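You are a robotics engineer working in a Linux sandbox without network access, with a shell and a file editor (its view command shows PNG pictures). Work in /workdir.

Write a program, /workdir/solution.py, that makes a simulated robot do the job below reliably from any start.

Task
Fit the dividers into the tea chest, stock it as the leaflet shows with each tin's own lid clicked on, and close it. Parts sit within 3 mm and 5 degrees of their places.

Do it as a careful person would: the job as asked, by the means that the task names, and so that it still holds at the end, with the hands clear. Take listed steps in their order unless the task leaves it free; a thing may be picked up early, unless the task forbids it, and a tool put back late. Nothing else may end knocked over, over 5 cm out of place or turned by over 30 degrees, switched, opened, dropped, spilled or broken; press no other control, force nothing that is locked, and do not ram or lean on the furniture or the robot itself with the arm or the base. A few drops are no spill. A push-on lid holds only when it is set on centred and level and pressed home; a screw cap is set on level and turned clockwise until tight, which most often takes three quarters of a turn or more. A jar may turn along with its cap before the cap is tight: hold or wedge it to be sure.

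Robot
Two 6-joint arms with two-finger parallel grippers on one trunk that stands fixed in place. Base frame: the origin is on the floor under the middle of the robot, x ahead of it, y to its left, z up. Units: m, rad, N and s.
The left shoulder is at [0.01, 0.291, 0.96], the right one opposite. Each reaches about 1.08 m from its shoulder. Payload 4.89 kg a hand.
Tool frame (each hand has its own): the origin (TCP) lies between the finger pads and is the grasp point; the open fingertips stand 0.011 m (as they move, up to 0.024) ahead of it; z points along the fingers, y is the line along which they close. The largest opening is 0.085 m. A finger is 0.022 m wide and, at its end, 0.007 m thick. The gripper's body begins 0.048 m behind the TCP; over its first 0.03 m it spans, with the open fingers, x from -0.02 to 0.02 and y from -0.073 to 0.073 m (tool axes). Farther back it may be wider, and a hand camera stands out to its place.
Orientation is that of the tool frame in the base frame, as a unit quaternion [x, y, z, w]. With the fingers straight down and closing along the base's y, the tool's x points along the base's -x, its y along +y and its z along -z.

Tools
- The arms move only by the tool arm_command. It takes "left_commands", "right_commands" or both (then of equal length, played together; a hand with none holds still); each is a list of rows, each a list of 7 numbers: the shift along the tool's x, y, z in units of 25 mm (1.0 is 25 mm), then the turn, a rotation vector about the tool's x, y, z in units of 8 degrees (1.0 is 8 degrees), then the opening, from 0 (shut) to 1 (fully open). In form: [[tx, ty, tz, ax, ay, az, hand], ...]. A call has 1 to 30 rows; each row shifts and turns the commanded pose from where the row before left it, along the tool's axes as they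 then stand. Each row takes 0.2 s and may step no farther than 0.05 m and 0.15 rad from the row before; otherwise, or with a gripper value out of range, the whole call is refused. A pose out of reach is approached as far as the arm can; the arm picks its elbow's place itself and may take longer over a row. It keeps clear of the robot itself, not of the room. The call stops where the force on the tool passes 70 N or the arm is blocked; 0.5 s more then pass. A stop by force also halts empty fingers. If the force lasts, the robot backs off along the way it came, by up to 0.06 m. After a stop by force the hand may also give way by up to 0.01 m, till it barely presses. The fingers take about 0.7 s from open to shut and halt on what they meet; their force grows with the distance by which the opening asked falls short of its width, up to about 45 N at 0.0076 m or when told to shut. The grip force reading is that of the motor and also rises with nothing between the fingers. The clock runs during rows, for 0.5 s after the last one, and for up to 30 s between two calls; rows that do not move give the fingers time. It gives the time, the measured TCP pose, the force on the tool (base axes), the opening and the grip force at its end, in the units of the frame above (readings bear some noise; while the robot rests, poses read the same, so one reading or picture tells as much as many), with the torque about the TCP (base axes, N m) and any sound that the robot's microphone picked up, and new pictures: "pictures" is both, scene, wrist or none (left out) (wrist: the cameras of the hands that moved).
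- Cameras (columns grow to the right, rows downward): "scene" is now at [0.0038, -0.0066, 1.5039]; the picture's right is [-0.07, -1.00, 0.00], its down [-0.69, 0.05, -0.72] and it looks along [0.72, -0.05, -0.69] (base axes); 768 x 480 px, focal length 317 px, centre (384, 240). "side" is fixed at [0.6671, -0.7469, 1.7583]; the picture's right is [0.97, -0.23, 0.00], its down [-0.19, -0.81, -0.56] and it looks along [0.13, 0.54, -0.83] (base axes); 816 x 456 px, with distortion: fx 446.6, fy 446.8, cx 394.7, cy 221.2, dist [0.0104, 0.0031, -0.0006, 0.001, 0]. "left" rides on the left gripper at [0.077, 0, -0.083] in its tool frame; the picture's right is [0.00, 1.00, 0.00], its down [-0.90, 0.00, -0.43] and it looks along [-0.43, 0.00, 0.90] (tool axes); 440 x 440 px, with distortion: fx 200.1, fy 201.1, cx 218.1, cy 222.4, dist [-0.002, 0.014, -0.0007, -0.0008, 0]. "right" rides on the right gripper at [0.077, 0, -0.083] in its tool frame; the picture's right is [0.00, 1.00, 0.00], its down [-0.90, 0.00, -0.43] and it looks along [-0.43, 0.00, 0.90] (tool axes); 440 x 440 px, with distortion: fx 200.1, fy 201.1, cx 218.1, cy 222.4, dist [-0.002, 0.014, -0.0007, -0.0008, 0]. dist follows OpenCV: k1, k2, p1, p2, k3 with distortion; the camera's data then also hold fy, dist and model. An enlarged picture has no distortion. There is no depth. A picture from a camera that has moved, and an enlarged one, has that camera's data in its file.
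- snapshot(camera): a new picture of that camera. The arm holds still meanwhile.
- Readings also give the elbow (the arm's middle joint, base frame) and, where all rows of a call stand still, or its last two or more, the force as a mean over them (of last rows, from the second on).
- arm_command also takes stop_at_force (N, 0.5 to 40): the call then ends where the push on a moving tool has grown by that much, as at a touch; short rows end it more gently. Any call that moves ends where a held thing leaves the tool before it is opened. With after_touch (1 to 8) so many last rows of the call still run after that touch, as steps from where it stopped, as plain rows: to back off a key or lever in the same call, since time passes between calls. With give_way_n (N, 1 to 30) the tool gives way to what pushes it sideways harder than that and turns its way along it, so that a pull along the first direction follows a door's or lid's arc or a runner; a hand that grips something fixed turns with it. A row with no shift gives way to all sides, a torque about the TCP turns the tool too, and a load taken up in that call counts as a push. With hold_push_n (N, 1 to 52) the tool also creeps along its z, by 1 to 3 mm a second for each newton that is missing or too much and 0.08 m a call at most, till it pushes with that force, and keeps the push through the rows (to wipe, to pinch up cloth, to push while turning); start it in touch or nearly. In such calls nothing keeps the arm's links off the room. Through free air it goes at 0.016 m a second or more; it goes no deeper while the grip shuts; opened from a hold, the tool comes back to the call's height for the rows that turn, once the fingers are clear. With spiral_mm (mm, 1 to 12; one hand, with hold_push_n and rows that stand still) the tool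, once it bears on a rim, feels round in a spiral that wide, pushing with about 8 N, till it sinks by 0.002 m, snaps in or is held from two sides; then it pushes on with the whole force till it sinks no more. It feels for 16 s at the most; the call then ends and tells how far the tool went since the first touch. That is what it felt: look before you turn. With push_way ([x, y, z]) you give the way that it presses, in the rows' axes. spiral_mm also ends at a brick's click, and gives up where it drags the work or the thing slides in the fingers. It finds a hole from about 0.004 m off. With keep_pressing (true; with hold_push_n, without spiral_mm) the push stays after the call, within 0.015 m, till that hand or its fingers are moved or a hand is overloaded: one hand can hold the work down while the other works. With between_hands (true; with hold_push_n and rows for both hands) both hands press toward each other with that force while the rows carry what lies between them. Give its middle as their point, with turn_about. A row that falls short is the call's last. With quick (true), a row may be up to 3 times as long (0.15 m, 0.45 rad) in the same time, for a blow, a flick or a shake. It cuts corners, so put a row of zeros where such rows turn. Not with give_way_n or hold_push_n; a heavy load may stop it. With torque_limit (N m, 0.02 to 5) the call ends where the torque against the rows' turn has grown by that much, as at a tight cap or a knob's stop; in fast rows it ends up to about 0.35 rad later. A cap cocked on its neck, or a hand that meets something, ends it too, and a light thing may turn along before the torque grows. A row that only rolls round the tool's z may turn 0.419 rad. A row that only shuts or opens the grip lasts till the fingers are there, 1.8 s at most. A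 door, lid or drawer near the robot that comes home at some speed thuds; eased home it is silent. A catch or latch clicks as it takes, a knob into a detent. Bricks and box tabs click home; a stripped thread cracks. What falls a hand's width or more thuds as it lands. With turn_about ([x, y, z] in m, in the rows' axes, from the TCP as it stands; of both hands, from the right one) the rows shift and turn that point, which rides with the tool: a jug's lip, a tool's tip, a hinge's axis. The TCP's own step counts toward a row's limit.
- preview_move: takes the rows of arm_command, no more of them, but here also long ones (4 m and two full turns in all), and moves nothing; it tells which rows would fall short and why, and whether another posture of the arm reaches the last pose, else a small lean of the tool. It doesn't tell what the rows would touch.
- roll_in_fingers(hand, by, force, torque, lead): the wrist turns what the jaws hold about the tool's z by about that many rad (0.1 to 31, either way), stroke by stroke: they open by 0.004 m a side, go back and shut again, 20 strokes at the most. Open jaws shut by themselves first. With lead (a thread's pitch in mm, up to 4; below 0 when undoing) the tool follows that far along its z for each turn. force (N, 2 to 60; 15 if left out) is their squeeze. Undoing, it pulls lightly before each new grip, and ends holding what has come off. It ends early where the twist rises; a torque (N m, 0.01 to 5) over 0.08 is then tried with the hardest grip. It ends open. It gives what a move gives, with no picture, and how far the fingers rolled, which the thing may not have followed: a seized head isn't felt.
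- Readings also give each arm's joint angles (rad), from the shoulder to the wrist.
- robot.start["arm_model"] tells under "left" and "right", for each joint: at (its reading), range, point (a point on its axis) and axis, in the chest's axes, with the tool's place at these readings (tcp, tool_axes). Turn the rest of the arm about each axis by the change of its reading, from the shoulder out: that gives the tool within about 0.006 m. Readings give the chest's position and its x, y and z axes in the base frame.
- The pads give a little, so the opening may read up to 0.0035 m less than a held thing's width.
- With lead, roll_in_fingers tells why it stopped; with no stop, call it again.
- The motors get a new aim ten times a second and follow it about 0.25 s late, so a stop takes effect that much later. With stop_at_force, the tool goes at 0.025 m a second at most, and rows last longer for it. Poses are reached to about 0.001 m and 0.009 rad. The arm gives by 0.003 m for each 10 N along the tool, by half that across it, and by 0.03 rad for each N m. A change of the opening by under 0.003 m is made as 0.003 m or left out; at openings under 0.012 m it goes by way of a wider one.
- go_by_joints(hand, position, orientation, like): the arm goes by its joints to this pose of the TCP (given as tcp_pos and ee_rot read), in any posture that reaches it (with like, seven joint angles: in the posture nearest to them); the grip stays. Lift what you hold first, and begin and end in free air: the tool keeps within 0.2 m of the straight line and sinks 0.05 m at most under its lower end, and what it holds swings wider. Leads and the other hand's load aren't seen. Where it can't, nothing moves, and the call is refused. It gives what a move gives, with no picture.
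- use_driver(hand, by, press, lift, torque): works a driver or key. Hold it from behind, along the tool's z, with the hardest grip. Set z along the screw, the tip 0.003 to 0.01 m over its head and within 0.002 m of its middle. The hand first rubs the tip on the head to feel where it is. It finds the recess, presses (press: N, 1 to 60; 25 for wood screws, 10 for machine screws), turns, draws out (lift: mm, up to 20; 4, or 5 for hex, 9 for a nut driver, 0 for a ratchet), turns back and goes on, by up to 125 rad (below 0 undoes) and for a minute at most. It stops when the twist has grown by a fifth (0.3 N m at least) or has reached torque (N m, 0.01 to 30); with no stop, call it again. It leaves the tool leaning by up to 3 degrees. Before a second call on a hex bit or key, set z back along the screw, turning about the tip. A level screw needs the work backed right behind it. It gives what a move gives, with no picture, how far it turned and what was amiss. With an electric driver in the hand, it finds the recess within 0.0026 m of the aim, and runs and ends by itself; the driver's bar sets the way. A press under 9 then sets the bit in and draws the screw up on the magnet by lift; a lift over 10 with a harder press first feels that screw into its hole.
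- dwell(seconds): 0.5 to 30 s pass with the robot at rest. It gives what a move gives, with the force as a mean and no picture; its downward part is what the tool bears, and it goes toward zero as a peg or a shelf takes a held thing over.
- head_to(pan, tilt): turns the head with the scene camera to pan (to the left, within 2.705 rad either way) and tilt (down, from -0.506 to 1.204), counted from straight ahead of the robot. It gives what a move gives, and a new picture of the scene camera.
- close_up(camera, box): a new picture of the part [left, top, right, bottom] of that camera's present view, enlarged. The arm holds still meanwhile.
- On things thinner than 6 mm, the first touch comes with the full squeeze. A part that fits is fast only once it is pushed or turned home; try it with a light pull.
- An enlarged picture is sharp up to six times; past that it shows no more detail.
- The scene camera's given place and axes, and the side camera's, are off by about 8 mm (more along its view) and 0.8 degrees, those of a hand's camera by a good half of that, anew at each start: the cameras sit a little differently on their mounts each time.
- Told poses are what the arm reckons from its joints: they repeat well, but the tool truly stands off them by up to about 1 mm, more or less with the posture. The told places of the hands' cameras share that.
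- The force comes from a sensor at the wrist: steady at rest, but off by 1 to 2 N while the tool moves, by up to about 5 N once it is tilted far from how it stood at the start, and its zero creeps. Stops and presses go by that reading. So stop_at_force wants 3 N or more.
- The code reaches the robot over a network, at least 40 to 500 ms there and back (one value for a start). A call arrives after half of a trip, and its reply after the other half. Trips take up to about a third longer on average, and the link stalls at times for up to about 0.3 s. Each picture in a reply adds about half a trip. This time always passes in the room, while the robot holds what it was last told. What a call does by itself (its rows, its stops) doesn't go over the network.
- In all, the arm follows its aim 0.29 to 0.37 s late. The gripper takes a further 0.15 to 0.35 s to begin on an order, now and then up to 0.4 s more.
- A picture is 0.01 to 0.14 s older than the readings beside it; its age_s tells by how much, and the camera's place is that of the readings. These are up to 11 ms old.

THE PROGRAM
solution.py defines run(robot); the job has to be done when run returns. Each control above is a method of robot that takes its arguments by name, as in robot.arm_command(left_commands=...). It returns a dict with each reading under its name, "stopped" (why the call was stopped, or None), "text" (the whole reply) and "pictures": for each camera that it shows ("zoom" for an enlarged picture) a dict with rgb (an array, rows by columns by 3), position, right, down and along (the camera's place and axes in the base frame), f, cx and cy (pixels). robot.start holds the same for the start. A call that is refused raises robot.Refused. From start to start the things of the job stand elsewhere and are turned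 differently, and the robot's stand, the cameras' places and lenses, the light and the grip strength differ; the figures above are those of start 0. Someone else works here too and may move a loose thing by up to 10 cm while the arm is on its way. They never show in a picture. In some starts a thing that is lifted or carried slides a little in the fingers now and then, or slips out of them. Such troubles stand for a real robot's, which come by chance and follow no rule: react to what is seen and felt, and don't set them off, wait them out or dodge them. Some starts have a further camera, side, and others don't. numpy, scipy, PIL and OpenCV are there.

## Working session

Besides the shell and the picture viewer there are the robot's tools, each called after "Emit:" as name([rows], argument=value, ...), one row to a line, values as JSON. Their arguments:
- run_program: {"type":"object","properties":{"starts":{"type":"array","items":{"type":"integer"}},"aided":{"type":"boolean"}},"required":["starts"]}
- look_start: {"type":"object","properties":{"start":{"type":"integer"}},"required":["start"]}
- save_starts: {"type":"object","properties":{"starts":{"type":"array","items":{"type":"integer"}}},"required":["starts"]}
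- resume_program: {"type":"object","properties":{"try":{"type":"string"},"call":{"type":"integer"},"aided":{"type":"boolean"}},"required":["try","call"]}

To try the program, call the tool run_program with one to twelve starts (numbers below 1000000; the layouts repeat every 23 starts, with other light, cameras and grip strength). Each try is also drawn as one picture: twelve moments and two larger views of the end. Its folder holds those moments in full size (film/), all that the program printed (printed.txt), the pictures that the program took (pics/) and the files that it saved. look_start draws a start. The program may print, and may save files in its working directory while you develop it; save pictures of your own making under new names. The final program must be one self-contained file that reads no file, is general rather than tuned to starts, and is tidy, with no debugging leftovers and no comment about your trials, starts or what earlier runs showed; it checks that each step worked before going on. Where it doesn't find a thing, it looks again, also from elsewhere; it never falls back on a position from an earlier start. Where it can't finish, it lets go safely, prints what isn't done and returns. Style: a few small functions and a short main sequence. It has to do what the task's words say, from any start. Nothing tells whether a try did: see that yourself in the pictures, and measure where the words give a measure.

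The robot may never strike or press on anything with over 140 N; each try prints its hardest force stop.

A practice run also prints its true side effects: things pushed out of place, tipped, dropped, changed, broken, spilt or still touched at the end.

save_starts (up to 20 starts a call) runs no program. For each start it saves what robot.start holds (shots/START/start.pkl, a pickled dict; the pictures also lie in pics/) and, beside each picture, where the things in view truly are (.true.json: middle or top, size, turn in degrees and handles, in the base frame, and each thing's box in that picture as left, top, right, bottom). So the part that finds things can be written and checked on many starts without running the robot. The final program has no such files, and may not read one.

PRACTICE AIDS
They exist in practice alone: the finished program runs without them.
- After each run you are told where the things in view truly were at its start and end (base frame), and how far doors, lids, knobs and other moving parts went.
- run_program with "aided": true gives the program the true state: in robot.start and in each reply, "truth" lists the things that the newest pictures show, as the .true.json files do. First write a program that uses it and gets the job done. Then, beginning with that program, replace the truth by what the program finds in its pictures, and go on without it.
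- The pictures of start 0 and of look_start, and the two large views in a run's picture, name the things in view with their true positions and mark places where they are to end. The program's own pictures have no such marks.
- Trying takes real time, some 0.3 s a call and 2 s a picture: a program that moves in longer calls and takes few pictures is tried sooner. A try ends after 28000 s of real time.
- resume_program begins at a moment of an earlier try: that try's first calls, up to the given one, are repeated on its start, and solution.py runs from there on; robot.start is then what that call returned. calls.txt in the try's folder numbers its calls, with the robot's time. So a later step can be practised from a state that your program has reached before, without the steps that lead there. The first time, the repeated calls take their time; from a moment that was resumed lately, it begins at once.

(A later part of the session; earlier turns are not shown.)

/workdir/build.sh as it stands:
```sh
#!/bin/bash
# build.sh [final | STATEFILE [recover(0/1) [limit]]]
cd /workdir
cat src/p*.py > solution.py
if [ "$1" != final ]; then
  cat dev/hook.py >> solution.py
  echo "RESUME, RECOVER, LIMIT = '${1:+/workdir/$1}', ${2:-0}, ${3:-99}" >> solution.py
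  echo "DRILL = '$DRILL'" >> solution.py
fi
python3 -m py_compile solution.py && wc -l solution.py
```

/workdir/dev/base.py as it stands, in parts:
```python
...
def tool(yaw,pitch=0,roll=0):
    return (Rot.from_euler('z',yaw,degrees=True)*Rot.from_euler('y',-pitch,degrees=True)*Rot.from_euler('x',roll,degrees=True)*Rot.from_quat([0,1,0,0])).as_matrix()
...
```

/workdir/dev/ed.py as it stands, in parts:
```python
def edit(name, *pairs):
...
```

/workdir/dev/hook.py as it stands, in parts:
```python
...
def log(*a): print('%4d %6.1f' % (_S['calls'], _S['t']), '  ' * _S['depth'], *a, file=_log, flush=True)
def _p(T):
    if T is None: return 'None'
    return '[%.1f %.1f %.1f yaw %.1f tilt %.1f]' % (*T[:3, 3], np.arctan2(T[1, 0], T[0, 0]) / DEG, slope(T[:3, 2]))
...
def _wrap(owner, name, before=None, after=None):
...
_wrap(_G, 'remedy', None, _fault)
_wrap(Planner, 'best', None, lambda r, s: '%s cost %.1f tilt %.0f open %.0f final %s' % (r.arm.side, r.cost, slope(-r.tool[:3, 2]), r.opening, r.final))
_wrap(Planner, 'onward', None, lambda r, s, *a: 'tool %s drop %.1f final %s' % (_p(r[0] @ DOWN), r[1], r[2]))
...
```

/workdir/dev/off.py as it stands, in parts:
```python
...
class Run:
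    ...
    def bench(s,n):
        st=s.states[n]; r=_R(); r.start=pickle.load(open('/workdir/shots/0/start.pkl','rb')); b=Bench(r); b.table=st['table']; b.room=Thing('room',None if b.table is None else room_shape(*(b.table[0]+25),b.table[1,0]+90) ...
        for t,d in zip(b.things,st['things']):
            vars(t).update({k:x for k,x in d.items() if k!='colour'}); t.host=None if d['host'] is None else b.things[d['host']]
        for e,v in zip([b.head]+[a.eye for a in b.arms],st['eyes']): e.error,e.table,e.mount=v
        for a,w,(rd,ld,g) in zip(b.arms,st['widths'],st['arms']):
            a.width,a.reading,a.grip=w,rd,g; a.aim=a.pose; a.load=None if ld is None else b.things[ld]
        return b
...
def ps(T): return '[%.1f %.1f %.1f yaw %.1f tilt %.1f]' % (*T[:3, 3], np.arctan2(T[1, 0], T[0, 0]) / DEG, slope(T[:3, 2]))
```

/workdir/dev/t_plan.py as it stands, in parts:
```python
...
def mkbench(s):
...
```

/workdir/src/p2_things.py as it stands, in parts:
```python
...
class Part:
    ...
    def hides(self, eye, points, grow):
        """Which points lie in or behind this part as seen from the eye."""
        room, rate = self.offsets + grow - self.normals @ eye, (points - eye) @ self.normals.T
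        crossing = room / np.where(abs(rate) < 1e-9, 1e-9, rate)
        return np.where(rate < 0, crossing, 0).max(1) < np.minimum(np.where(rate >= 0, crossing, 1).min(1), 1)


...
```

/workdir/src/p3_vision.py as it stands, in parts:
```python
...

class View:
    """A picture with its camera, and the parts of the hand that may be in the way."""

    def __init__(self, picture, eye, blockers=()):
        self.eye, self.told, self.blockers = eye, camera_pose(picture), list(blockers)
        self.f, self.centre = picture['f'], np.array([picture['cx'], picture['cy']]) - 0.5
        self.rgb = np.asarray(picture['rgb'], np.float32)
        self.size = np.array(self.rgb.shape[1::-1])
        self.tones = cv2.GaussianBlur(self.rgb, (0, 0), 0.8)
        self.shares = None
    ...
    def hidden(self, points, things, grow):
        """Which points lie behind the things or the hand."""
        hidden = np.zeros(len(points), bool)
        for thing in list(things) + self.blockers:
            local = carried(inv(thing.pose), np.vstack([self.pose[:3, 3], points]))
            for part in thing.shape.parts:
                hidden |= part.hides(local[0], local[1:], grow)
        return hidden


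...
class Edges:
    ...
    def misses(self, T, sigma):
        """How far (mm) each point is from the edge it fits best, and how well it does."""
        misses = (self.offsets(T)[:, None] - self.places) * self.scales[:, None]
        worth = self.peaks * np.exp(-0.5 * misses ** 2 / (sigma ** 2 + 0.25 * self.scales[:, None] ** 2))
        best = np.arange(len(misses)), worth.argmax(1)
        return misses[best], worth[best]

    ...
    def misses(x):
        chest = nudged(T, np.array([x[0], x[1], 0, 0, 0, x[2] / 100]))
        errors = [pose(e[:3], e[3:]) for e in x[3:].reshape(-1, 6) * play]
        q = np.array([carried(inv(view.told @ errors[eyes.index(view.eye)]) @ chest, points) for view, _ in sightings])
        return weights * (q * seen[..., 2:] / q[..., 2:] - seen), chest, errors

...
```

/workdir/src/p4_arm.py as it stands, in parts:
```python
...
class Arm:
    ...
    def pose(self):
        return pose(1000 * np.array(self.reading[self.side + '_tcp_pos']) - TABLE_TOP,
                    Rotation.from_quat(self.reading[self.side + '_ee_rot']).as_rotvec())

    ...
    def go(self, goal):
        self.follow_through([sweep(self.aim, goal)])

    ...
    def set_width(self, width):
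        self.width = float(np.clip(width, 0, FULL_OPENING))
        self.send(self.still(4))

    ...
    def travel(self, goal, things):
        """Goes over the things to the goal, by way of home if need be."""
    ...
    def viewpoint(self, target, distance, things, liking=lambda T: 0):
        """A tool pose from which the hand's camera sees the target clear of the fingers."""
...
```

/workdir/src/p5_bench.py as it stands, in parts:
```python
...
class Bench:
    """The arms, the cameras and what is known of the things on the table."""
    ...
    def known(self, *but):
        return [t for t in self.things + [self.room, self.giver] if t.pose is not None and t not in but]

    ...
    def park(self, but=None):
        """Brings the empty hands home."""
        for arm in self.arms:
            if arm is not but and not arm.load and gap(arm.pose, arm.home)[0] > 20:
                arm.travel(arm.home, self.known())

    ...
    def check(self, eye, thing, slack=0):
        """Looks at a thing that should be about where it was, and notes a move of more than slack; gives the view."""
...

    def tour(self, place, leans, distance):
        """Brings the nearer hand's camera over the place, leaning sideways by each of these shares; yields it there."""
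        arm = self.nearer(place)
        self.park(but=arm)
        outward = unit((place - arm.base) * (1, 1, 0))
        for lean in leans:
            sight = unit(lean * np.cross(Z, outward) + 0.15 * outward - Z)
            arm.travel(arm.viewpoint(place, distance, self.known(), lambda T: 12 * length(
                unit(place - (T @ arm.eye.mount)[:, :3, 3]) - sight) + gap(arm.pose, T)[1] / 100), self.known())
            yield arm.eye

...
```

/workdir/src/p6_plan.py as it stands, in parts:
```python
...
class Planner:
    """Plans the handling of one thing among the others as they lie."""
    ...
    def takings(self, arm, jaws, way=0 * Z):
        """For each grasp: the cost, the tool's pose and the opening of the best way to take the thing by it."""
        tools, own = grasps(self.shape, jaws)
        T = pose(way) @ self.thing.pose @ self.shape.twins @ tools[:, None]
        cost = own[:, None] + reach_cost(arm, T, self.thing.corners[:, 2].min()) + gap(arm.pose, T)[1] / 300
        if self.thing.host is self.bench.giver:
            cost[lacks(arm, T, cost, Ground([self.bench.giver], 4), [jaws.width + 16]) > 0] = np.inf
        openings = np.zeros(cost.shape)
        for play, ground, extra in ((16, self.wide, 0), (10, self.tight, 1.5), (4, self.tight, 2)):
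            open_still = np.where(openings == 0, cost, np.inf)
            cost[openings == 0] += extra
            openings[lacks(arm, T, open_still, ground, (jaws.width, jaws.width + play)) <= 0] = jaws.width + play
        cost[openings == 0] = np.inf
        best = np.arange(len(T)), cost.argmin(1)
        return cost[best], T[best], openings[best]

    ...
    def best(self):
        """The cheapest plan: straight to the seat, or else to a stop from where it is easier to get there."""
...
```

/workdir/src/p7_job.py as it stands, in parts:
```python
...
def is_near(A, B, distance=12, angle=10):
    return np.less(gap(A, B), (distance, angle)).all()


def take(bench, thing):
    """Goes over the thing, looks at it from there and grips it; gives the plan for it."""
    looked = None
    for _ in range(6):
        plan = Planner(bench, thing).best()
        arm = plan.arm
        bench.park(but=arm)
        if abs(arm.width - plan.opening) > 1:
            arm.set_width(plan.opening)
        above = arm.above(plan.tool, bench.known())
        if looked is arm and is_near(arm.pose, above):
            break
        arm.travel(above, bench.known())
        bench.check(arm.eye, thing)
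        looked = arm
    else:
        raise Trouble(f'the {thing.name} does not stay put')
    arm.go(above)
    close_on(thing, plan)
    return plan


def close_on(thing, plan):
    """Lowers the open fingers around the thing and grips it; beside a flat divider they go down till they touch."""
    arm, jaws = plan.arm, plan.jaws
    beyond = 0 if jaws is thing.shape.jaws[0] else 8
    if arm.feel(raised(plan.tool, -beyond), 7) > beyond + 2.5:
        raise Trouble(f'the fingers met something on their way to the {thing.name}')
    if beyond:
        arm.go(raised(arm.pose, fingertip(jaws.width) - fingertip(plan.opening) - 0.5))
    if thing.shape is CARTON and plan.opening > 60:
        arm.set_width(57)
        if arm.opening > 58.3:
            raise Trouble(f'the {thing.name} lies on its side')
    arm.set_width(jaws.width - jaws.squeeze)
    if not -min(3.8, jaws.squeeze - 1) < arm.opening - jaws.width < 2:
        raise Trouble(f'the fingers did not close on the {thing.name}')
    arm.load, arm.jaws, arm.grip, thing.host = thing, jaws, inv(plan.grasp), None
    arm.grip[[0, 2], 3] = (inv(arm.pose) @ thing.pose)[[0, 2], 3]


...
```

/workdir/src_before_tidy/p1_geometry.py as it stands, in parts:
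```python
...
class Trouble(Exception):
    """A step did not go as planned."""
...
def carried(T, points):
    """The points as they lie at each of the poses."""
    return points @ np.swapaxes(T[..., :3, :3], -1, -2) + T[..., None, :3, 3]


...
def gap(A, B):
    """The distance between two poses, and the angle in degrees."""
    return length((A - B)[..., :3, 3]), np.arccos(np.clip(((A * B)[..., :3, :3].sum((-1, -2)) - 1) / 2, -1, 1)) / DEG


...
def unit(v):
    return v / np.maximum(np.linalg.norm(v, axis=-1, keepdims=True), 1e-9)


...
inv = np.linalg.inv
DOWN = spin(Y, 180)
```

```bash
cd /workdir; cat src/p1_geometry.py src/p2_things.py; ls runs | tail -30; ls dev
```

```text
"""Fits the dividers into the tea chest, stocks it as the leaflet shows and closes it.

Lengths are in mm, with z counted from the table top. Poses are 4 x 4 matrices.
"""
from dataclasses import dataclass, field
from functools import lru_cache
from itertools import chain

import cv2
import numpy as np
from scipy.ndimage import grey_dilation
from scipy.optimize import least_squares, linear_sum_assignment
from scipy.spatial.transform import Rotation

TABLE_TOP = np.array([0.0, 0.0, 740.0])
X, Y, Z = np.eye(3)
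DEG = np.pi / 180
RANDOM = np.random.default_rng(0)


class Trouble(Exception):
    """A step did not go as planned."""


class NoRoom(Trouble):
    """The hand cannot get there."""


# ---------------------------------------------------------------- geometry

def pose(at=(0, 0, 0), turn=(0, 0, 0)):
    """One pose or many, from places and rotation vectors."""
    at, turn = np.broadcast_arrays(np.asarray(at, float), np.asarray(turn, float))
    T = np.zeros(at.shape[:-1] + (4, 4))
    T[..., :3, :3] = Rotation.from_rotvec(turn.reshape(-1, 3).copy()).as_matrix().reshape(at.shape + (3,))
    T[..., :3, 3], T[..., 3, 3] = at, 1
    return T


def spin(axis, degrees):
    return pose(turn=np.multiply.outer(np.asarray(degrees) * DEG, axis))


def raised(T, height):
    return pose(np.multiply.outer(height, Z)) @ T


def nudged(T, twist):
    """Poses shifted, and turned about their own origins, in the table's axes."""
    moved = pose(turn=twist[..., 3:]) @ T
    moved[..., :3, 3] = T[..., :3, 3] + twist[..., :3]
    return moved


def carried(T, points):
    """The points as they lie at each of the poses."""
    return points @ np.swapaxes(T[..., :3, :3], -1, -2) + T[..., None, :3, 3]


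def turn_between(A, B):
    """The rotation vector from pose A to pose B, in A's axes."""
    return Rotation.from_matrix(np.swapaxes(A[..., :3, :3], -1, -2) @ B[..., :3, :3]).as_rotvec()


def gap(A, B):
    """The distance between two poses, and the angle in degrees."""
    return length((A - B)[..., :3, 3]), np.arccos(np.clip(((A * B)[..., :3, :3].sum((-1, -2)) - 1) / 2, -1, 1)) / DEG


def slope(v):
    """The angle of a direction from straight up, in degrees."""
    return np.arccos(np.clip(v[..., 2], -1, 1)) / DEG


def unit(v):
    return v / np.maximum(np.linalg.norm(v, axis=-1, keepdims=True), 1e-9)


def length(v):
    return np.linalg.norm(v, axis=-1)


def grid(*axes):
    return np.stack(np.meshgrid(*axes, indexing='ij'), -1).reshape(-1, len(axes))


def spread(low, high, step):
    """Even steps from low to high, both included."""
    return np.linspace(low, high, int(np.ceil(abs(high - low) / step)) + 1)


def shell(xs, ys, zs, step):
    """Points on the faces of a box."""
    points = grid(*(spread(*span, step) for span in (xs, ys, zs)))
    return points[((points == points.min(0)) | (points == points.max(0))).any(1)]


inv = np.linalg.inv
DOWN = spin(Y, 180)


# ---------------------------------------------------------------- the things

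class Part:
    """A box, or a cylinder about z, with points on its edges and faces. bevel cuts off a box's corners at -y."""

    def __init__(self, size, at=(0, 0, 0), cylinder=False, turn=(0, 0, 0), bevel=0):
        self.half, self.round, self.pose = np.array(size) / 2, cylinder, pose(at, turn)
        angles = np.arange(0, 360, 10) if cylinder else np.arange(45, 360, 90)
        rim = spin(Z, angles)[:, :3, 0] * self.half * (1 if cylinder else np.sqrt(2))
        if bevel:
            rim = rim[[0, 1, 2, 2, 3, 3]] + bevel * np.array([0 * X, 0 * X, Y, X, -X, Y])
        sides = np.roll(rim, -1, 0) - rim
        up = self.half[2] * Z
        corners = np.concatenate([rim + up, rim - up])
        normals = np.concatenate([unit(np.cross(sides, Z)), [Z, -Z]])
        lines = [(a + h, d) for a, d in zip(rim, sides) for h in (up, -up)]
        lines += [] if cylinder else [(a - up, 2 * up) for a in rim]
        step = np.clip(max(size) / 40, 2.5, 6)
        edges = [(a + t * d, unit(d)) for a, d in lines
                 for t in middles(length(d), step if cylinder else min(step, length(d) / 6))]
        self.corners, self.normals = carried(self.pose, corners), normals @ self.pose[:3, :3].T
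        self.offsets = (self.corners @ self.normals.T).max(0)
        self.edges = carried(self.pose, np.array([e[0] for e in edges]))
        self.tangents = np.array([e[1] for e in edges]) @ self.pose[:3, :3].T

    def faces(self, step):
        """Points spread over the faces, and their normals scaled by the area they stand for."""
        points, areas = [], []
        for axis in ((2,) if self.round else (0, 1, 2)):
            spans = [middles(2 * h, step) * 2 * h - h if i != axis else [-h, h] for i, h in enumerate(self.half)]
            face = grid(*spans)
            area = np.sign(face) * np.eye(3)[axis] * 8 * self.half.prod() / self.half[axis] / len(face)
            inside = length(face[:, :2]) < (self.half[0] if self.round else np.inf)
            points, areas = points + [face[inside]], areas + [area[inside]]
        if self.round:
            girth, height = 2 * np.pi * self.half[0], 2 * self.half[2]
            angle, z = grid(360 * middles(girth, step), height * (middles(height, step) - 0.5)).T
            out = spin(Z, angle)[:, :3, 0]
            points, areas = points + [out * self.half[0] + np.outer(z, Z)], areas + [out * girth * height / len(z)]
        return carried(self.pose, np.concatenate(points)), np.concatenate(areas) @ self.pose[:3, :3].T

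    def contours(self, eye):
        """Edge points and their tangents, with a cylinder's flanks as they show from the eye."""
        if not self.round:
            return self.edges, self.tangents
        x, y, _ = carried(inv(self.pose), eye[None])[0]
        flank = np.arccos(min(1, self.half[0] / np.hypot(x, y)))
        angle, z = grid(np.arctan2(y, x) + np.array([-flank, flank]), middles(2 * self.half[2], 3) * 2 - 1).T
        points = carried(self.pose, np.column_stack([np.cos(angle), np.sin(angle), z]) * self.half)
        return np.concatenate([self.edges, points]), np.concatenate([self.tangents, 0 * points + self.pose[:3, 2]])

    def holds(self, points, grow):
        return (points @ self.normals.T < self.offsets + grow).all(-1)

    def hides(self, eye, points, grow):
        """Which points lie in or behind this part as seen from the eye."""
        room, rate = self.offsets + grow - self.normals @ eye, (points - eye) @ self.normals.T
        crossing = room / np.where(abs(rate) < 1e-9, 1e-9, rate)
        return np.where(rate < 0, crossing, 0).max(1) < np.minimum(np.where(rate >= 0, crossing, 1).min(1), 1)


@dataclass
class Lines:
    """Points on edges that belong to no part, and the way they run."""
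    points: np.ndarray
    way: np.ndarray

    def contours(self, eye):
        return self.points, 0 * self.points + self.way


def middles(span, step):
    """The middles of the equal pieces of a span, as shares of it."""
    count = int(np.ceil(span / step - 1e-6))
    return (np.arange(count) + 0.5) / count


def ring(radius, z):
    return spin(Z, np.arange(0, 360, 15))[:, :3, 0] * radius + z * Z


@dataclass(eq=False)
class Jaws:
    """Two faces for the fingers to close on, across y once they are turned by one of the turns.

    xs and zs are the ranges that the pads can touch, places the xs to try and leans the fingers' angles from z.
    The grip is asked to close by squeeze.
    """
    width: float
    xs: tuple
    zs: tuple
    places: tuple
    turns: np.ndarray = field(default_factory=pose)
    leans: range = range(0, 360, 10)
    squeeze: float = 9


class Shape:
    """A kind of thing.

    parts are solid, hull is what has its colour and outline what shows edges. paint names the points of the hull
    that have another colour, and shows the parts that could be mistaken for a thing of another colour. twins are
    the turns that change nothing, rests the ways it can lie and flips the turns that only its marks tell apart:
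    points on a mark, points beside it and the way they face. It may be let go as high as drop over its place.
    """

    def __init__(self, parts, step=15, hull=None, outline=None, paint=None, shows=None, twins=(0, 180),
                 rests=(0,), flips=(), marks=None, jaws=(), drop=1):
        self.parts, self.outline, self.shows = parts, outline or parts, shows or {}
        self.flips, self.marks, self.jaws, self.drop = flips, marks, jaws, drop
        self.corners = np.concatenate([part.corners for part in parts])
        self.top = parts[0].corners[parts[0].corners[:, 2] > parts[0].corners[:, 2].max() - 0.1]
        self.twins, self.rests = spin(Z, twins), self.standing(spin(X, rests))
        self.radius = length(self.corners).max()
        self.skin, self.areas = map(np.concatenate, zip(*(part.faces(step) for part in hull or parts)))
        self.paint = paint(self.skin) if paint else np.full(len(self.skin), '')

    def standing(self, T):
        """The poses raised or lowered till the shape touches the table."""
        return raised(T, -carried(T, self.corners)[..., 2].min(-1))

    def lying(self, T):
        """The nearest pose in which the shape lies flat on the table."""
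        axis = T[:3, abs(T[2, :3]).argmax()]
        up = axis * np.sign(axis[2])
        return self.standing(nudged(T, np.r_[0, 0, 0, unit(np.cross(up, Z)) * slope(up) * DEG]))


def chest_shape():
    """The open chest, with its label on the -y side."""
    walls = [Part((250, 11, 74), s * 61.5 * Y) for s in (1, -1)] + [Part((11, 112, 74), s * 119.5 * X) for s in (1, -1)]
    label, on_label = Part((84, 4, 28), (0, -67, 2)), grid([-34, -28, 28, 34], [-67.5], [-6, -3, 7, 10])
    return Shape([Part((250, 134, 8), -33 * Z)] + walls, 15, [BOX], [BOX, Part((228, 112, 66), 4 * Z)],
                 lambda p: np.where((abs(p[:, :2]) < (114, 56)).all(1), 'stock', ''),
                 {'yellow': [label], 'tan': [label]}, flips=[spin(Z, 180)],
                 marks=(on_label, on_label + np.outer(np.sign(on_label[:, 0]), 20 * X), -Y))


def cover_shape():
    """The chest's lid: a frame with two windows, a knob on top and two cleats below."""
    slab, knob = Part((250, 134, 10), -8 * Z), Part((24, 24, 12), 11 * Z, cylinder=True)
    frame = [Part((250, 19, 10), (0, y, -8)) for y in (-57.5, 57.5)]
    frame += [Part((20, 96, 10), (x, 0, -8)) for x in (-115, 0, 115)]
    cleats = [Part((8, 110, 4), (x, 0, -15)) for x in (-109, 109)]
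    windows = [Part((93, 96.4, 0.01), (x, 0, -3)) for x in (-59.5, 59.5)]
    return Shape([slab, knob] + cleats, 12, frame + [knob], [slab, knob] + windows,
                 lambda p: np.where(p[:, 2] > 0, 'yellow', ''), {'white': [slab], 'yellow': [knob]},
                 jaws=[Jaws(24, (0, 0), (5, 17), [0], spin(Z, range(0, 180, 15)))])


def leaflet_shape():
    """The leaflet on its slanted stand."""
    def board(y, height):
        return Part((420, height, 1), (SLANT @ pose(y * Y))[:3, 3], turn=60 * DEG * X)

    def paint(points):
        on_sheet = carried(inv(SLANT), points)[:, None, :2]
        dark = (abs(on_sheet - [(-133, 68), (0, -100), (133, -103)]) < [(36, 20), (42, 24), (58, 32)]).all(2).any(1)
        return np.where(dark, 'wood', '')

    parts = [board(y, 30) for y in range(-135, 136, 30)] + [Part((420, 180, 6), (0, 15, 3))]
    sheet = [board(0, 300)]
    return Shape(parts, 18, sheet, sheet, paint, dict.fromkeys(('white', 'wood', 'tan'), parts), twins=[0])


def divider_shape(span, slots, slot_z, by_top, by_edges):
    """A slotted plate, held across its faces from the top, or across its long edges where it lies flat."""
    on_slot = grid(slots, [-2], slot_z + np.array([-4, 0, 4]))
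    plate = Part((span, 44, 4), turn=90 * DEG * X, bevel=3)
    mouths = Lines(grid(np.add.outer(slots, (-4.3, 4.3)).ravel(), spread(-1.2, 1.2, 0.5), [22 * np.sign(slot_z)]), Y)
    ends = Lines(grid((-span / 2, span / 2), spread(-1.5, 1.5, 0.25), [22]), Y)
    return Shape([plate], 8, outline=[plate, mouths, ends], rests=(0, 90), flips=[spin(X, 180)],
                 marks=(on_slot, on_slot + 9 * X, -Y),
                 jaws=[Jaws(4, (-55, 55), (-22, 22), by_top),
                       Jaws(44, (0, span / 2 - 3), (-2, 2), by_edges, spin(X, [90, -90]), range(-30, 1, 10))])


def rack_shape(members):
    """The rack with the dividers that stand in it."""
    plates = [Part(2 * part.half, at, turn=90 * DEG * X, bevel=3) for part, at in members]
    return Shape([RACK_BASE] + plates, 10, plates or None, plates or None, twins=[0])


def room_shape(near, right, far):
    """What stands around a table with these edges: the cabinet at its right and the wall behind it."""
    parts = [Part((600, 200, 200), (far - 240, right - 190, 100)), Part((60, 1700, 600), (far + 40, 50, 300))]
    beside = Part((700, 300, 1), (far - 150, right - 160, 0))
    return Shape(parts, 200, shows={'wood': [Part((30, 1700, 40), (near - 20, 50, -20))], 'white': [parts[1], beside]})


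BOX, RACK_BASE, SLANT = Part((250, 134, 74)), Part((90, 142, 20), 10 * Z), pose(136 * Z) @ spin(X, 60)
CHEST, COVER, LEAFLET = chest_shape(), cover_shape(), leaflet_shape()
LONG = divider_shape(234, [-58, 0, 58], 13, [-29, 0, 29], [40, 75, 100])
SHORT = divider_shape(118, [0], -13, [-29, 29], [29, 44])
TIN_BODY = Part((46, 46, 55.8), cylinder=True)
TIN = Shape([TIN_BODY], 6, outline=[TIN_BODY, Part((44, 44, 0.01), 27.9 * Z, cylinder=True)],
            paint=lambda p: np.where(p[:, 2] > 27.8, 'tea', ''),
            twins=range(0, 360, 15), rests=(0, 90, 180), jaws=[Jaws(46, (0, 0), (-28, 28), (-7, -3.5, 0, 3.5, 7))], drop=18)
LID = Shape([Part((50.4, 50.4, 10.7), cylinder=True)], 5, twins=range(0, 360, 15), rests=(0, 65), flips=[spin(X, 180)],
            marks=(ring(20, -5.3), ring(8, -5.3), -Z),
            jaws=[Jaws(51.5, (-2.5, 2.5), (-5.5, 4.5), range(-9, 10, 3), leans=range(0, 360, 5))], drop=20)
CARTON = Shape([Part((48.7, 48.7, 59.6))], 7, twins=range(0, 360, 90), rests=(0, 90), flips=[spin(X, 180)],
               marks=(ring(12.5, 29.8), ring(17, 29.8), Z),
               jaws=[Jaws(49, (-24, 24), (-30, 30), range(-12, 13, 4), squeeze=2.7)], drop=32)
RACK_SLOTS, CELLS = [(0, y, 28) for y in (51, 17, -17, -51)], (-87, -29, 29, 87)
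TIN_COLOURS, CARTON_COLOURS = ('red', 'yellow', 'green', 'blue'), ('white', 'orange', 'teal', 'purple')


@dataclass(eq=False)
class Thing:
    """pose is None till it has been seen; host is what it sits in; seat is its place in the chest's frame."""
    name: str
    shape: Shape
    colour: str = ''
    pose: np.ndarray = None
    host: 'Thing' = None
    seat: np.ndarray = None

    @property
    def at(self):
        return self.pose[:3, 3]

    @property
    def corners(self):
        return carried(self.pose, self.shape.corners)


021_start73
021_start74
022_start75
022_start76
022_start77
022_start78
022_start79
022_start80
023_start0
024_start0
025_start81
025_start82
025_start83
025_start84
025_start85
025_start86
025_start87
025_start88
026_start101
026_start102
026_start103
026_start104
026_start105
026_start106
026_start107
026_start108
026_start109
026_start110
026_start111
026_start112
base.py
cal.pkl
cal.py
conf.py
ed.py
ev
gather.py
geo.py
hook.py
lg
m.png
m2.png
mem.sh
mont.py
off.py
offs.py
side0.png
side1.png
stats.py
t1.py
t2.py
t_cover.py
t_flat.py
t_flip.py
t_grip.py
t_insp.py
t_lid.py
t_plan.py
t_survey.py
t_survey2.py
t_tab.py
truth.py
vw.py
```

```bash
cd /workdir; cat dev/ed.py; python3 - <<'EOF'
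exec(open('/workdir/dev/ed.py').read())
edit('p3',
('''class View:
    """A picture with its camera''','''def hidden_from(eye, points, things, grow):
    """Which points lie behind the things as seen from the eye."""
    hidden = np.zeros(len(points), bool)
    for thing in things:
        local = carried(inv(thing.pose), np.vstack([eye, points]))
        for part in thing.shape.parts:
            hidden |= part.hides(local[0], local[1:], grow)
    return hidden


class View:
    """A picture with its camera'''),
('''        hidden = np.zeros(len(points), bool)
        for thing in list(things) + self.blockers:
            local = carried(inv(thing.pose), np.vstack([self.pose[:3, 3], points]))
            for part in thing.shape.parts:
                hidden |= part.hides(local[0], local[1:], grow)
        return hidden
''','''        return hidden_from(self.pose[:3, 3], points, list(things) + self.blockers, grow)
'''))
edit('p5',
('''    def tour(self, place, leans, distance):''','''    def outlook(self, arm, tool, thing):
        """The tool pose itself; or, where other things would hide this one from its camera, a viewpoint that shows it."""
        top = carried(thing.pose, thing.shape.skin[unit(thing.shape.areas) @ thing.pose[2, :3] > 0.5])

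        def hidden(T):
            cameras = (T @ arm.eye.mount)[:, :3, 3]
            return np.mean([hidden_from(point, cameras, self.known(thing), -0.5) for point in top[::1 + len(top) // 16]], 0)
        if hidden(tool[None])[0] < 0.5:
            return tool
        return arm.viewpoint(thing.at, 200, self.known(), lambda T: 20 * hidden(T) + gap(tool, T)[1] / 100)

    def tour(self, place, leans, distance):'''))
edit('p2',
('''    """pose is None till it has been seen; host is what it sits in; seat is its place in the chest's frame."""''',
'''    """pose is None till it has been seen; host is what it sits in; seat is its place in the chest's frame.

    misses are the tool poses in which the hand has failed to take it.
    """'''),
('''    seat: np.ndarray = None
''','''    seat: np.ndarray = None
    misses: list = field(default_factory=list)
'''))
edit('p6',
('''        if self.thing.host is self.bench.giver:
            cost[lacks''','''        for distance, angle in (gap(miss, T) for miss in self.thing.misses):
            cost += 2 * (distance < 30) * np.maximum(1 - angle / 120, 0)
        if self.thing.host is self.bench.giver:
            cost[lacks'''))
edit('p7',
(('def take(bench, thing):','def close_on'),'''def approach(bench, thing):
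    """Brings an open hand over the thing, after a look at it from there; gives the plan for it."""
    looker = looked = None
    for _ in range(6):
        plan = Planner(bench, thing).best()
        arm = plan.arm
        bench.park(but=arm)
        if abs(arm.width - plan.opening) > 1:
            arm.set_width(plan.opening)
        above = arm.above(plan.tool, bench.known())
        if looker is arm and is_near(looked, above):
            if not is_near(arm.pose, above):
                arm.travel(above, bench.known())
            arm.go(above)
            return plan
        arm.travel(bench.outlook(arm, above, thing), bench.known())
        with noting_miss(thing, plan):
            bench.check(arm.eye, thing)
        looker, looked = arm, above
    raise Trouble(f'the {thing.name} does not stay put')


'''))
EOF
grep -n "def close_on" -B32 src/p7_job.py
```

```text
def edit(name, *pairs):
    import glob
    p=glob.glob(f'/workdir/src/{name}*.py')[0] if name!='hook' else '/workdir/dev/hook.py'; s=open(p).read()
    for a,b in pairs:
        if isinstance(a,tuple):
            i=s.index(a[0]); j=s.index(a[1],i) if a[1] else len(s); s=s[:i]+b+s[j:]
        else:
            assert a in s,a
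            s=s.replace(a,b)
    open(p,'w').write(s)
1-# ---------------------------------------------------------------- handling
2-
3-def is_near(A, B, distance=12, angle=10):
4-    return np.less(gap(A, B), (distance, angle)).all()
5-
6-
7-def approach(bench, thing):
8-    """Brings an open hand over the thing, after a look at it from there; gives the plan for it."""
9-    looker = looked = None
10-    for _ in range(6):
11-        plan = Planner(bench, thing).best()
12-        arm = plan.arm
13-        bench.park(but=arm)
14-        if abs(arm.width - plan.opening) > 1:
15-            arm.set_width(plan.opening)
16-        above = arm.above(plan.tool, bench.known())
17-        if looker is arm and is_near(looked, above):
18-            if not is_near(arm.pose, above):
19-                arm.travel(above, bench.known())
20-            arm.go(above)
21-            return plan
22-        arm.travel(bench.outlook(arm, above, thing), bench.known())
23-        with noting_miss(thing, plan):
24-            bench.check(arm.eye, thing)
25-        looker, looked = arm, above
26-    raise Trouble(f'the {thing.name} does not stay put')
27-
28-
29:def close_on(thing, plan):
```

```bash
cd /workdir; python3 - <<'EOF'
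exec(open('/workdir/dev/ed.py').read())
edit('p7',
(('def approach(bench, thing):','def close_on'),'''def take(bench, thing):
    """Goes over the thing, looks at it from there, or from aside where it is hidden, and grips it; gives the plan."""
    looked, aside = None, False
    for _ in range(6):
        plan = Planner(bench, thing).best()
        arm = plan.arm
        bench.park(but=arm)
        if abs(arm.width - plan.opening) > 1:
            arm.set_width(plan.opening)
        above = arm.above(plan.tool, bench.known())
        try:
            if looked is arm and aside:
                arm.travel(above, bench.known())
            if looked is arm and is_near(arm.pose, above):
                arm.go(above)
                close_on(thing, plan)
                return plan
            arm.travel(outlook := bench.outlook(arm, above, thing), bench.known())
            bench.check(arm.eye, thing)
        except Trouble:
            thing.misses.append(plan.tool)
            raise
        looked, aside = arm, outlook is not above
    raise Trouble(f'the {thing.name} does not stay put')


'''))
edit('hook',("_wrap(Planner, 'best'","_outlook = Bench.outlook\ndef _outlooked(b, arm, tool, thing):\n    r = _outlook(b, arm, tool, thing)\n    if r is not tool: log('OUTLOOK', thing.name, _p(r @ DOWN))\n    return r\nBench.outlook = _outlooked\n_wrap(Planner, 'best'"))
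EOF
./build.sh; cat dev/t_plan.py; ls runs/026_start105 | head -20
```

```text
2024 solution.py
exec(open('/workdir/dev/off.py').read())
import pickle
class R: pass
def mkbench(s):
    r=R(); r.start=pickle.load(open(f'/workdir/shots/{s}/start.pkl','rb')); b=Bench(r)
    b.table=np.array([(570,-600),(1180,700)]); b.room=Thing('room',room_shape(595,-575,1270),pose=pose())
    tr=true_things(s); sh=[x for x in tr if x.shape is SHORT]
    for t in b.things:
        m=[x for x in tr if x.name==t.name]
        if t.shape is SHORT: t.pose=sh.pop().pose
        elif m: t.pose=m[0].pose
    b.rack.pose=b.dividers[0].pose@pose((0,-51,-28))
    tins=list(b.tins.values()); lids=list(b.lids.values()); cs=list(b.cartons.values()); xs=(-87,-29,29,87)
    b.dividers[0].seat=pose(-7*Z)
    for d,x in zip(b.dividers[1:],(-58,0,58)): d.seat=pose((x,0,-7))@spin(Z,90)
    for t,l,c,x in zip(tins,lids,cs,xs): t.seat=pose((x*.993,28.4,-1)); l.seat=pose((x*.993,28.4,25.5)); c.seat=pose((x,-29,1))
    b.cover.seat=pose(50*Z)
    for a in b.arms: a.reading={**a.reading,a.side+'_tcp_pos':(a.home[:3,3]+TABLE_TOP)/1000,a.side+'_ee_rot':[0,1,0,0]}
    return b,b.dividers+[tins[i] for i in(0,3,1,2)]+[lids[i] for i in(0,3,1,2)]+[cs[i] for i in(1,2,0,3)]+[b.cover]
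def play(b,t,loud=True,steps=3):
    for k in range(steps):
        t0=time.time(); P=Planner(b,t)
        try: p=P.best()
        except Trouble as e: print('  ',e); return None
        a=p.arm; a.load,a.jaws,a.grip=t,p.jaws,inv(p.grasp)
        tool,d,direct=P.onward(a,p.final or p.jaws is not t.shape.jaws[0]); g=raised(tool,-d)@a.grip
        tip=(p.grasp@pose(fingertip(p.jaws.width)*Z))[:3,3]; a.width=p.jaws.width; a.reading={**a.reading,a.side+'_opening':p.jaws.width/1000}
        way=a.route(p.tool,a.above(tool,b.known()),a.ground(b.known()),a.outline()) is not None; a.load=None
        if loud or not way or not p.final: print('  %-22s %-5s cost %.1f open %d tilt %2.0f/%2.0f tip x%.0f z%.1f drop %.1f %s %.1fs %s'%(t.name,a.side,p.cost,p.opening-p.jaws.width,slope(-p.tool[:3,2]),slope(-tool[:3,2]),tip[0],tip[2],d,'' if p.final else ps(g),time.time()-t0,'' if way else 'NO ROUTE'))
        t.pose=g
        if p.final: return k
if 't_plan' in sys.argv[0]:
  for s in [int(a) for a in sys.argv[1:] if a!='-q']:
    b,order=mkbench(s); print('start',s)
    for t in order:
        if t.pose is not None: play(b,t,'-q' not in sys.argv)
        t.pose=b.chest.pose@t.seat
calls.txt
film
film.png
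pics
printed.txt
solution.py
```

```bash
cd /workdir; cat > dev/t_outlook.py <<'EOF'
import sys
args=sys.argv[1:]
exec(open('/workdir/dev/t_plan.py').read().split("if 't_plan' in")[0])
for s in map(int,args):
    b,order=mkbench(s); out=[]
    for t in order:
        if t.pose is not None:
            try:
                p=Planner(b,t).best(); a=p.arm; a.width=p.opening; a.reading={**a.reading,a.side+'_opening':p.opening/1000}
                ab=a.above(p.tool,b.known())
                top = carried(t.pose, t.shape.skin[unit(t.shape.areas) @ t.pose[2, :3] > 0.5])
                h=np.mean([hidden_from(q,(ab[None]@a.eye.mount)[:,:3,3],b.known(t),-0.5) for q in top[::1+len(top)//16]])
                if h>0.1:
                    t0=time.time(); o=b.outlook(a,ab,t); out.append('%s %.2f %s %.1fs'%(t.name,h,'' if o is ab else ps(o@DOWN),time.time()-t0))
            except Trouble as e: out.append(str(e))
        t.pose=b.chest.pose@t.seat
    print(s,out,flush=True)
EOF
nproc; for g in "0 1 2 3 4 5" "6 7 8 9 10 11" "12 13 14 15 16 17" "18 19 20 21 22"; do OMP_NUM_THREADS=1 python3 dev/t_outlook.py $g & done; wait
```

```text
2
0 []
18 []
6 []
12 []
1 []
19 []
7 []
13 []
20 []
14 []
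2 []
8 []
15 []
21 ['red tin lid 1.00 [719.0 -302.9 127.7 yaw -16.8 tilt 24.0] 0.3s']
3 []
9 []
16 ['green tin lid 0.71 [1009.6 261.3 130.8 yaw -9.5 tilt 24.0] 0.4s']
4 []
22 []
10 []
17 []
11 ['green tin lid 0.86 [949.3 71.9 129.8 yaw -6.4 tilt 18.0] 0.4s']
5 []
```

Emit:
run_program(starts=[105,90,131,126])

```text
start 105: the program ran to its end; ended at 1582 s after 581 calls; force stops 0; side effects: none; picture: runs/027_start105/film.png
truly, at the start (base frame, m): tea chest middle [0.801, 0.043, 0.777], turned -93.0 degrees; long divider middle [0.758, 0.38, 0.768], turned -94.0 degrees; short divider middle [0.656, 0.387, 0.768], turned -94.0 degrees; short divider middle [0.69, 0.384, 0.768], turned -94.0 degrees; short divider middle [0.724, 0.382, 0.768], turned -94.0 degrees; red tea tin middle [0.976, -0.168, 0.768], turned 57.0 degrees; green tea tin middle [0.733, -0.137, 0.768], turned -129.0 degrees; blue tea tin middle [0.635, -0.137, 0.768], turned -20.0 degrees; yellow tea tin middle [0.872, -0.234, 0.768], turned 61.0 degrees; teal tea bag carton middle [0.659, 0.159, 0.77], turned -62.0 degrees; white tea bag carton middle [0.663, -0.048, 0.77], turned 162.0 degrees; purple tea bag carton middle [0.962, -0.273, 0.77], turned -59.0 degrees; orange tea bag carton middle [0.655, -0.304, 0.77], turned -82.0 degrees; tea chest lid middle [0.894, 0.331, 0.757], turned -90.0 degrees; red tin lid middle [0.989, -0.457, 0.745], turned -33.0 degrees; green tin lid middle [0.873, -0.151, 0.745], turned -128.0 degrees
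truly, at the end (base frame, m): tea chest middle [0.804, 0.048, 0.777], turned -93.0 degrees; long divider middle [0.804, 0.048, 0.77], turned -93.0 degrees; short divider middle [0.8, -0.01, 0.77], turned 176.0 degrees; short divider middle [0.805, 0.048, 0.77], turned 176.0 degrees; short divider middle [0.807, 0.105, 0.77], turned 177.0 degrees; red tea tin middle [0.834, 0.073, 0.776], turned 83.0 degrees; green tea tin middle [0.828, -0.04, 0.776], turned -173.0 degrees; blue tea tin middle [0.838, 0.132, 0.776], turned 18.0 degrees; yellow tea tin middle [0.831, 0.017, 0.776], turned 28.0 degrees; teal tea bag carton middle [0.774, 0.02, 0.778], turned -93.0 degrees; white tea bag carton middle [0.78, 0.137, 0.778], turned 174.0 degrees; purple tea bag carton middle [0.77, -0.036, 0.778], turned -95.0 degrees; orange tea bag carton middle [0.775, 0.079, 0.778], turned -94.0 degrees; tea chest lid middle [0.805, 0.048, 0.826], turned -93.0 degrees; red tin lid middle [0.834, 0.073, 0.802], turned -19.0 degrees; green tin lid middle [0.828, -0.04, 0.802], turned -15.0 degrees

start 90: the program ran to its end; ended at 1476 s after 558 calls; force stops 0; side effects: none; picture: runs/027_start90/film.png
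truly, at the start (base frame, m): tea chest middle [0.833, 0.077, 0.777], turned -98.0 degrees; long divider middle [0.761, 0.453, 0.768], turned -59.0 degrees; short divider middle [0.674, 0.401, 0.768], turned -59.0 degrees; short divider middle [0.703, 0.419, 0.768], turned -59.0 degrees; short divider middle [0.732, 0.436, 0.768], turned -59.0 degrees; red tea tin middle [0.969, 0.119, 0.768], turned 96.0 degrees; green tea tin middle [0.79, -0.114, 0.768], turned 18.0 degrees; blue tea tin middle [0.675, -0.09, 0.768], turned 24.0 degrees; yellow tea tin middle [0.62, -0.188, 0.768], turned -106.0 degrees; teal tea bag carton middle [0.686, 0.216, 0.77], turned 88.0 degrees; white tea bag carton middle [0.628, -0.29, 0.77], turned -93.0 degrees; purple tea bag carton middle [0.771, -0.44, 0.77], turned 62.0 degrees; orange tea bag carton middle [0.792, -0.237, 0.77], turned 12.0 degrees; tea chest lid middle [0.992, 0.433, 0.757], turned 108.0 degrees; red tin lid middle [0.706, -0.325, 0.745], turned 6.0 degrees; green tin lid middle [0.875, -0.16, 0.745], turned -72.0 degrees
truly, at the end (base frame, m): tea chest middle [0.832, 0.077, 0.777], turned -98.0 degrees; long divider middle [0.832, 0.077, 0.77], turned -98.0 degrees; short divider middle [0.832, 0.076, 0.77], turned -8.0 degrees; short divider middle [0.824, 0.019, 0.77], turned -8.0 degrees; short divider middle [0.84, 0.134, 0.77], turned -8.0 degrees; red tea tin middle [0.864, 0.101, 0.776], turned 122.0 degrees; green tea tin middle [0.85, -0.012, 0.776], turned -42.0 degrees; blue tea tin middle [0.872, 0.158, 0.776], turned 64.0 degrees; yellow tea tin middle [0.857, 0.046, 0.776], turned -139.0 degrees; teal tea bag carton middle [0.8, 0.053, 0.778], turned 81.0 degrees; white tea bag carton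 middle [0.815, 0.168, 0.778], turned -100.0 degrees; purple tea bag carton middle [0.791, -0.005, 0.778], turned 82.0 degrees; orange tea bag carton middle [0.808, 0.11, 0.778], turned -8.0 degrees; tea chest lid middle [0.831, 0.077, 0.826], turned 82.0 degrees; red tin lid middle [0.864, 0.101, 0.802], turned 26.0 degrees; green tin lid middle [0.85, -0.012, 0.802], turned -128.0 degrees

start 131: the program ran to its end; ended at 1504 s after 594 calls; force stops 0; side effects: none; picture: runs/027_start131/film.png
truly, at the start (base frame, m): tea chest middle [0.874, 0.218, 0.777], turned -98.0 degrees; long divider middle [0.822, 0.534, 0.768], turned -103.0 degrees; short divider middle [0.723, 0.557, 0.768], turned -103.0 degrees; short divider middle [0.756, 0.549, 0.768], turned -103.0 degrees; short divider middle [0.789, 0.542, 0.768], turned -103.0 degrees; red tea tin middle [0.882, 0.039, 0.768], turned -2.0 degrees; green tea tin middle [0.756, -0.282, 0.768], turned -118.0 degrees; blue tea tin middle [0.896, -0.181, 0.768], turned 146.0 degrees; yellow tea tin middle [0.839, -0.099, 0.768], turned 23.0 degrees; teal tea bag carton middle [0.709, 0.292, 0.77], turned 10.0 degrees; white tea bag carton middle [0.729, 0.179, 0.77], turned 3.0 degrees; purple tea bag carton middle [1.013, 0.003, 0.77], turned -170.0 degrees; orange tea bag carton middle [0.793, -0.009, 0.77], turned 137.0 degrees; tea chest lid middle [0.964, 0.517, 0.757], turned -97.0 degrees; red tin lid middle [0.693, 0.057, 0.745], turned 23.0 degrees; green tin lid middle [1.011, 0.261, 0.745], turned -159.0 degrees
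truly, at the end (base frame, m): tea chest middle [0.872, 0.219, 0.777], turned -98.0 degrees; long divider middle [0.872, 0.219, 0.77], turned -98.0 degrees; short divider middle [0.864, 0.161, 0.77], turned 172.0 degrees; short divider middle [0.872, 0.219, 0.77], turned 172.0 degrees; short divider middle [0.88, 0.276, 0.77], turned 172.0 degrees; red tea tin middle [0.903, 0.244, 0.776], turned -10.0 degrees; green tea tin middle [0.888, 0.129, 0.776], turned -132.0 degrees; blue tea tin middle [0.911, 0.302, 0.776], turned -144.0 degrees; yellow tea tin middle [0.897, 0.187, 0.776], turned 11.0 degrees; teal tea bag carton middle [0.841, 0.194, 0.778], turned -10.0 degrees; white tea bag carton middle [0.853, 0.309, 0.778], turned -8.0 degrees; purple tea bag carton middle [0.83, 0.137, 0.778], turned 172.0 degrees; orange tea bag carton middle [0.846, 0.251, 0.778], turned 173.0 degrees; tea chest lid middle [0.872, 0.219, 0.826], turned -98.0 degrees; red tin lid middle [0.903, 0.244, 0.802], turned 46.0 degrees; green tin lid middle [0.888, 0.129, 0.802], turned 160.0 degrees

start 126: the program ran to its end; ended at 1347 s after 563 calls; force stops 0; side effects: none; picture: runs/027_start126/film.png
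truly, at the start (base frame, m): tea chest middle [0.744, 0.073, 0.777], turned -152.0 degrees; long divider middle [0.732, 0.32, 0.768], turned -76.0 degrees; short divider middle [0.633, 0.297, 0.768], turned -76.0 degrees; short divider middle [0.666, 0.304, 0.768], turned -76.0 degrees; short divider middle [0.699, 0.312, 0.768], turned -76.0 degrees; red tea tin middle [0.856, -0.134, 0.768], turned 100.0 degrees; green tea tin middle [0.954, -0.422, 0.768], turned 1.0 degrees; blue tea tin middle [0.74, -0.14, 0.768], turned -91.0 degrees; yellow tea tin middle [0.795, -0.333, 0.768], turned -12.0 degrees; teal tea bag carton middle [0.644, -0.121, 0.77], turned 60.0 degrees; white tea bag carton middle [0.7, -0.276, 0.77], turned -21.0 degrees; purple tea bag carton middle [0.673, -0.36, 0.77], turned -37.0 degrees; orange tea bag carton middle [0.67, -0.453, 0.77], turned 20.0 degrees; tea chest lid middle [0.851, 0.396, 0.757], turned -89.0 degrees; red tin lid middle [0.823, -0.248, 0.745], turned 105.0 degrees; green tin lid middle [0.936, 0.064, 0.745], turned 80.0 degrees
truly, at the end (base frame, m): tea chest middle [0.747, 0.069, 0.777], turned -152.0 degrees; long divider middle [0.747, 0.069, 0.77], turned -151.0 degrees; short divider middle [0.798, 0.097, 0.77], turned -61.0 degrees; short divider middle [0.696, 0.041, 0.77], turned -61.0 degrees; short divider middle [0.747, 0.069, 0.77], turned -61.0 degrees; red tea tin middle [0.787, 0.057, 0.776], turned 60.0 degrees; green tea tin middle [0.685, 0.003, 0.776], turned -101.0 degrees; blue tea tin middle [0.838, 0.085, 0.776], turned -99.0 degrees; yellow tea tin middle [0.736, 0.031, 0.776], turned -42.0 degrees; teal tea bag carton middle [0.709, 0.08, 0.778], turned 30.0 degrees; white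 tea bag carton middle [0.81, 0.135, 0.778], turned 29.0 degrees; purple tea bag carton middle [0.658, 0.053, 0.778], turned -62.0 degrees; orange tea bag carton middle [0.759, 0.109, 0.778], turned -61.0 degrees; tea chest lid middle [0.747, 0.069, 0.826], turned -151.0 degrees; red tin lid middle [0.787, 0.057, 0.802], turned 75.0 degrees; green tin lid middle [0.685, 0.003, 0.802], turned 171.0 degrees
```

```bash
cd /workdir; grep -c "" runs/027_*/log.txt; grep -H "OUTLOOK\|TROUBLE\|find_again\|END" runs/027_*/log.txt | cut -c1-170; cat dev/ev; cat dev/lg
```

```text
runs/027_start105/log.txt:571
runs/027_start126/log.txt:581
runs/027_start131/log.txt:623
runs/027_start90/log.txt:586
runs/027_start105/log.txt:  62  186.9      onward TROUBLE no way to set the long divider down
runs/027_start105/log.txt:  62  186.9      hover TROUBLE no way to set the long divider down
runs/027_start105/log.txt:  62  186.9      set_down TROUBLE no way to set the long divider down
runs/027_start105/log.txt:  62  186.9    find_again long divider cpu 65 pics 30
runs/027_start105/log.txt:  62  186.9          onward TROUBLE no way to set the long divider down
runs/027_start105/log.txt:  62  186.9          hover TROUBLE no way to set the long divider down
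runs/027_start105/log.txt:  62  186.9          set_down TROUBLE no way to set the long divider down
runs/027_start105/log.txt: 381 1105.5      OUTLOOK yellow tin lid [943.2 52.8 129.6 yaw -7.6 tilt 18.0]
runs/027_start105/log.txt: 581 1582.3  END cpu 355 pics 244
runs/027_start126/log.txt: 189  511.0      hover TROUBLE the red tea tin slipped out
runs/027_start126/log.txt: 189  511.0      set_down TROUBLE the red tea tin slipped out
runs/027_start126/log.txt: 189  511.0    find_again red tea tin cpu 172 pics 84
runs/027_start126/log.txt: 280  746.3      OUTLOOK green tin lid [946.4 62.4 130.3 yaw -22.0 tilt 18.0]
runs/027_start126/log.txt: 525 1274.7      hover TROUBLE the tea chest lid slipped out
runs/027_start126/log.txt: 525 1274.7      set_down TROUBLE the tea chest lid slipped out
runs/027_start126/log.txt: 525 1274.7    find_again tea chest lid cpu 309 pics 213
runs/027_start126/log.txt: 563 1346.9  END cpu 326 pics 230
runs/027_start131/log.txt:  87  238.2      hover TROUBLE the short divider 1 slipped out
runs/027_start131/log.txt:  87  238.2      set_down TROUBLE the short divider 1 slipped out
runs/027_start131/log.txt:  87  238.2    find_again short divider 1 cpu 84 pics 43
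runs/027_start131/log.txt: 331  917.9      OUTLOOK green tin lid [1008.4 261.5 130.9 yaw -9.5 tilt 24.0]
runs/027_start131/log.txt: 418 1119.5    find_again yellow tin lid cpu 298 pics 170
runs/027_start131/log.txt: 594 1504.1  END cpu 370 pics 245
runs/027_start90/log.txt: 558 1476.1  END cpu 302 pics 248
#!/bin/bash
# ev RUN [from to]: notable events
awk -v a=${2:-0} -v b=${3:-99999} '$1+0>=a && $1+0<=b || $1!~/^[0-9]+$/' /workdir/runs/$1*/log.txt | grep -hE "DRILL drop|DRILL FAIL|TROUBLE|PUSH|make_room|hand_over [lr]|seek ->|END|left the tool|Error|Trouble|solve_mounts -> None|find_again [a-z]" | grep -vE "(set_down|best|send|hand_over|fit|find_again|free_hands) TROUBLE|STOP" | sed -E 's/^ *([0-9]+) +[0-9.]+ +/\1 /; s/ +/ /g; s/tea bag //; s/ cpu [0-9]+ pics [0-9]+$//; s/ yaw / y/g; s/ tilt / t/g' | cut -c1-130
#!/bin/bash
# lg RUN from to [grep -v pattern]
awk -v a=${2:-0} -v b=${3:-99999} '$1+0>=a && $1+0<=b || $1!~/^[0-9]+$/' /workdir/runs/$1*/log.txt | grep -vE "${4:-NOTHING}" | sed -E 's/^ *([0-9]+) +[0-9.]+ +/\1 /; s/ tilt 0\.0//g; s/ tilt 0$//; s/stopped in row ([0-9]+) \([a-z ]+\): /r\1 /; s/the force on the tool changed by as much as was asked; the comma/touch/; s/ +/ /g; s/final True/F/; s/tea bag //; s/ yaw / y/g; s/ tilt / t/g' | cut -c1-${W:-170}
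```

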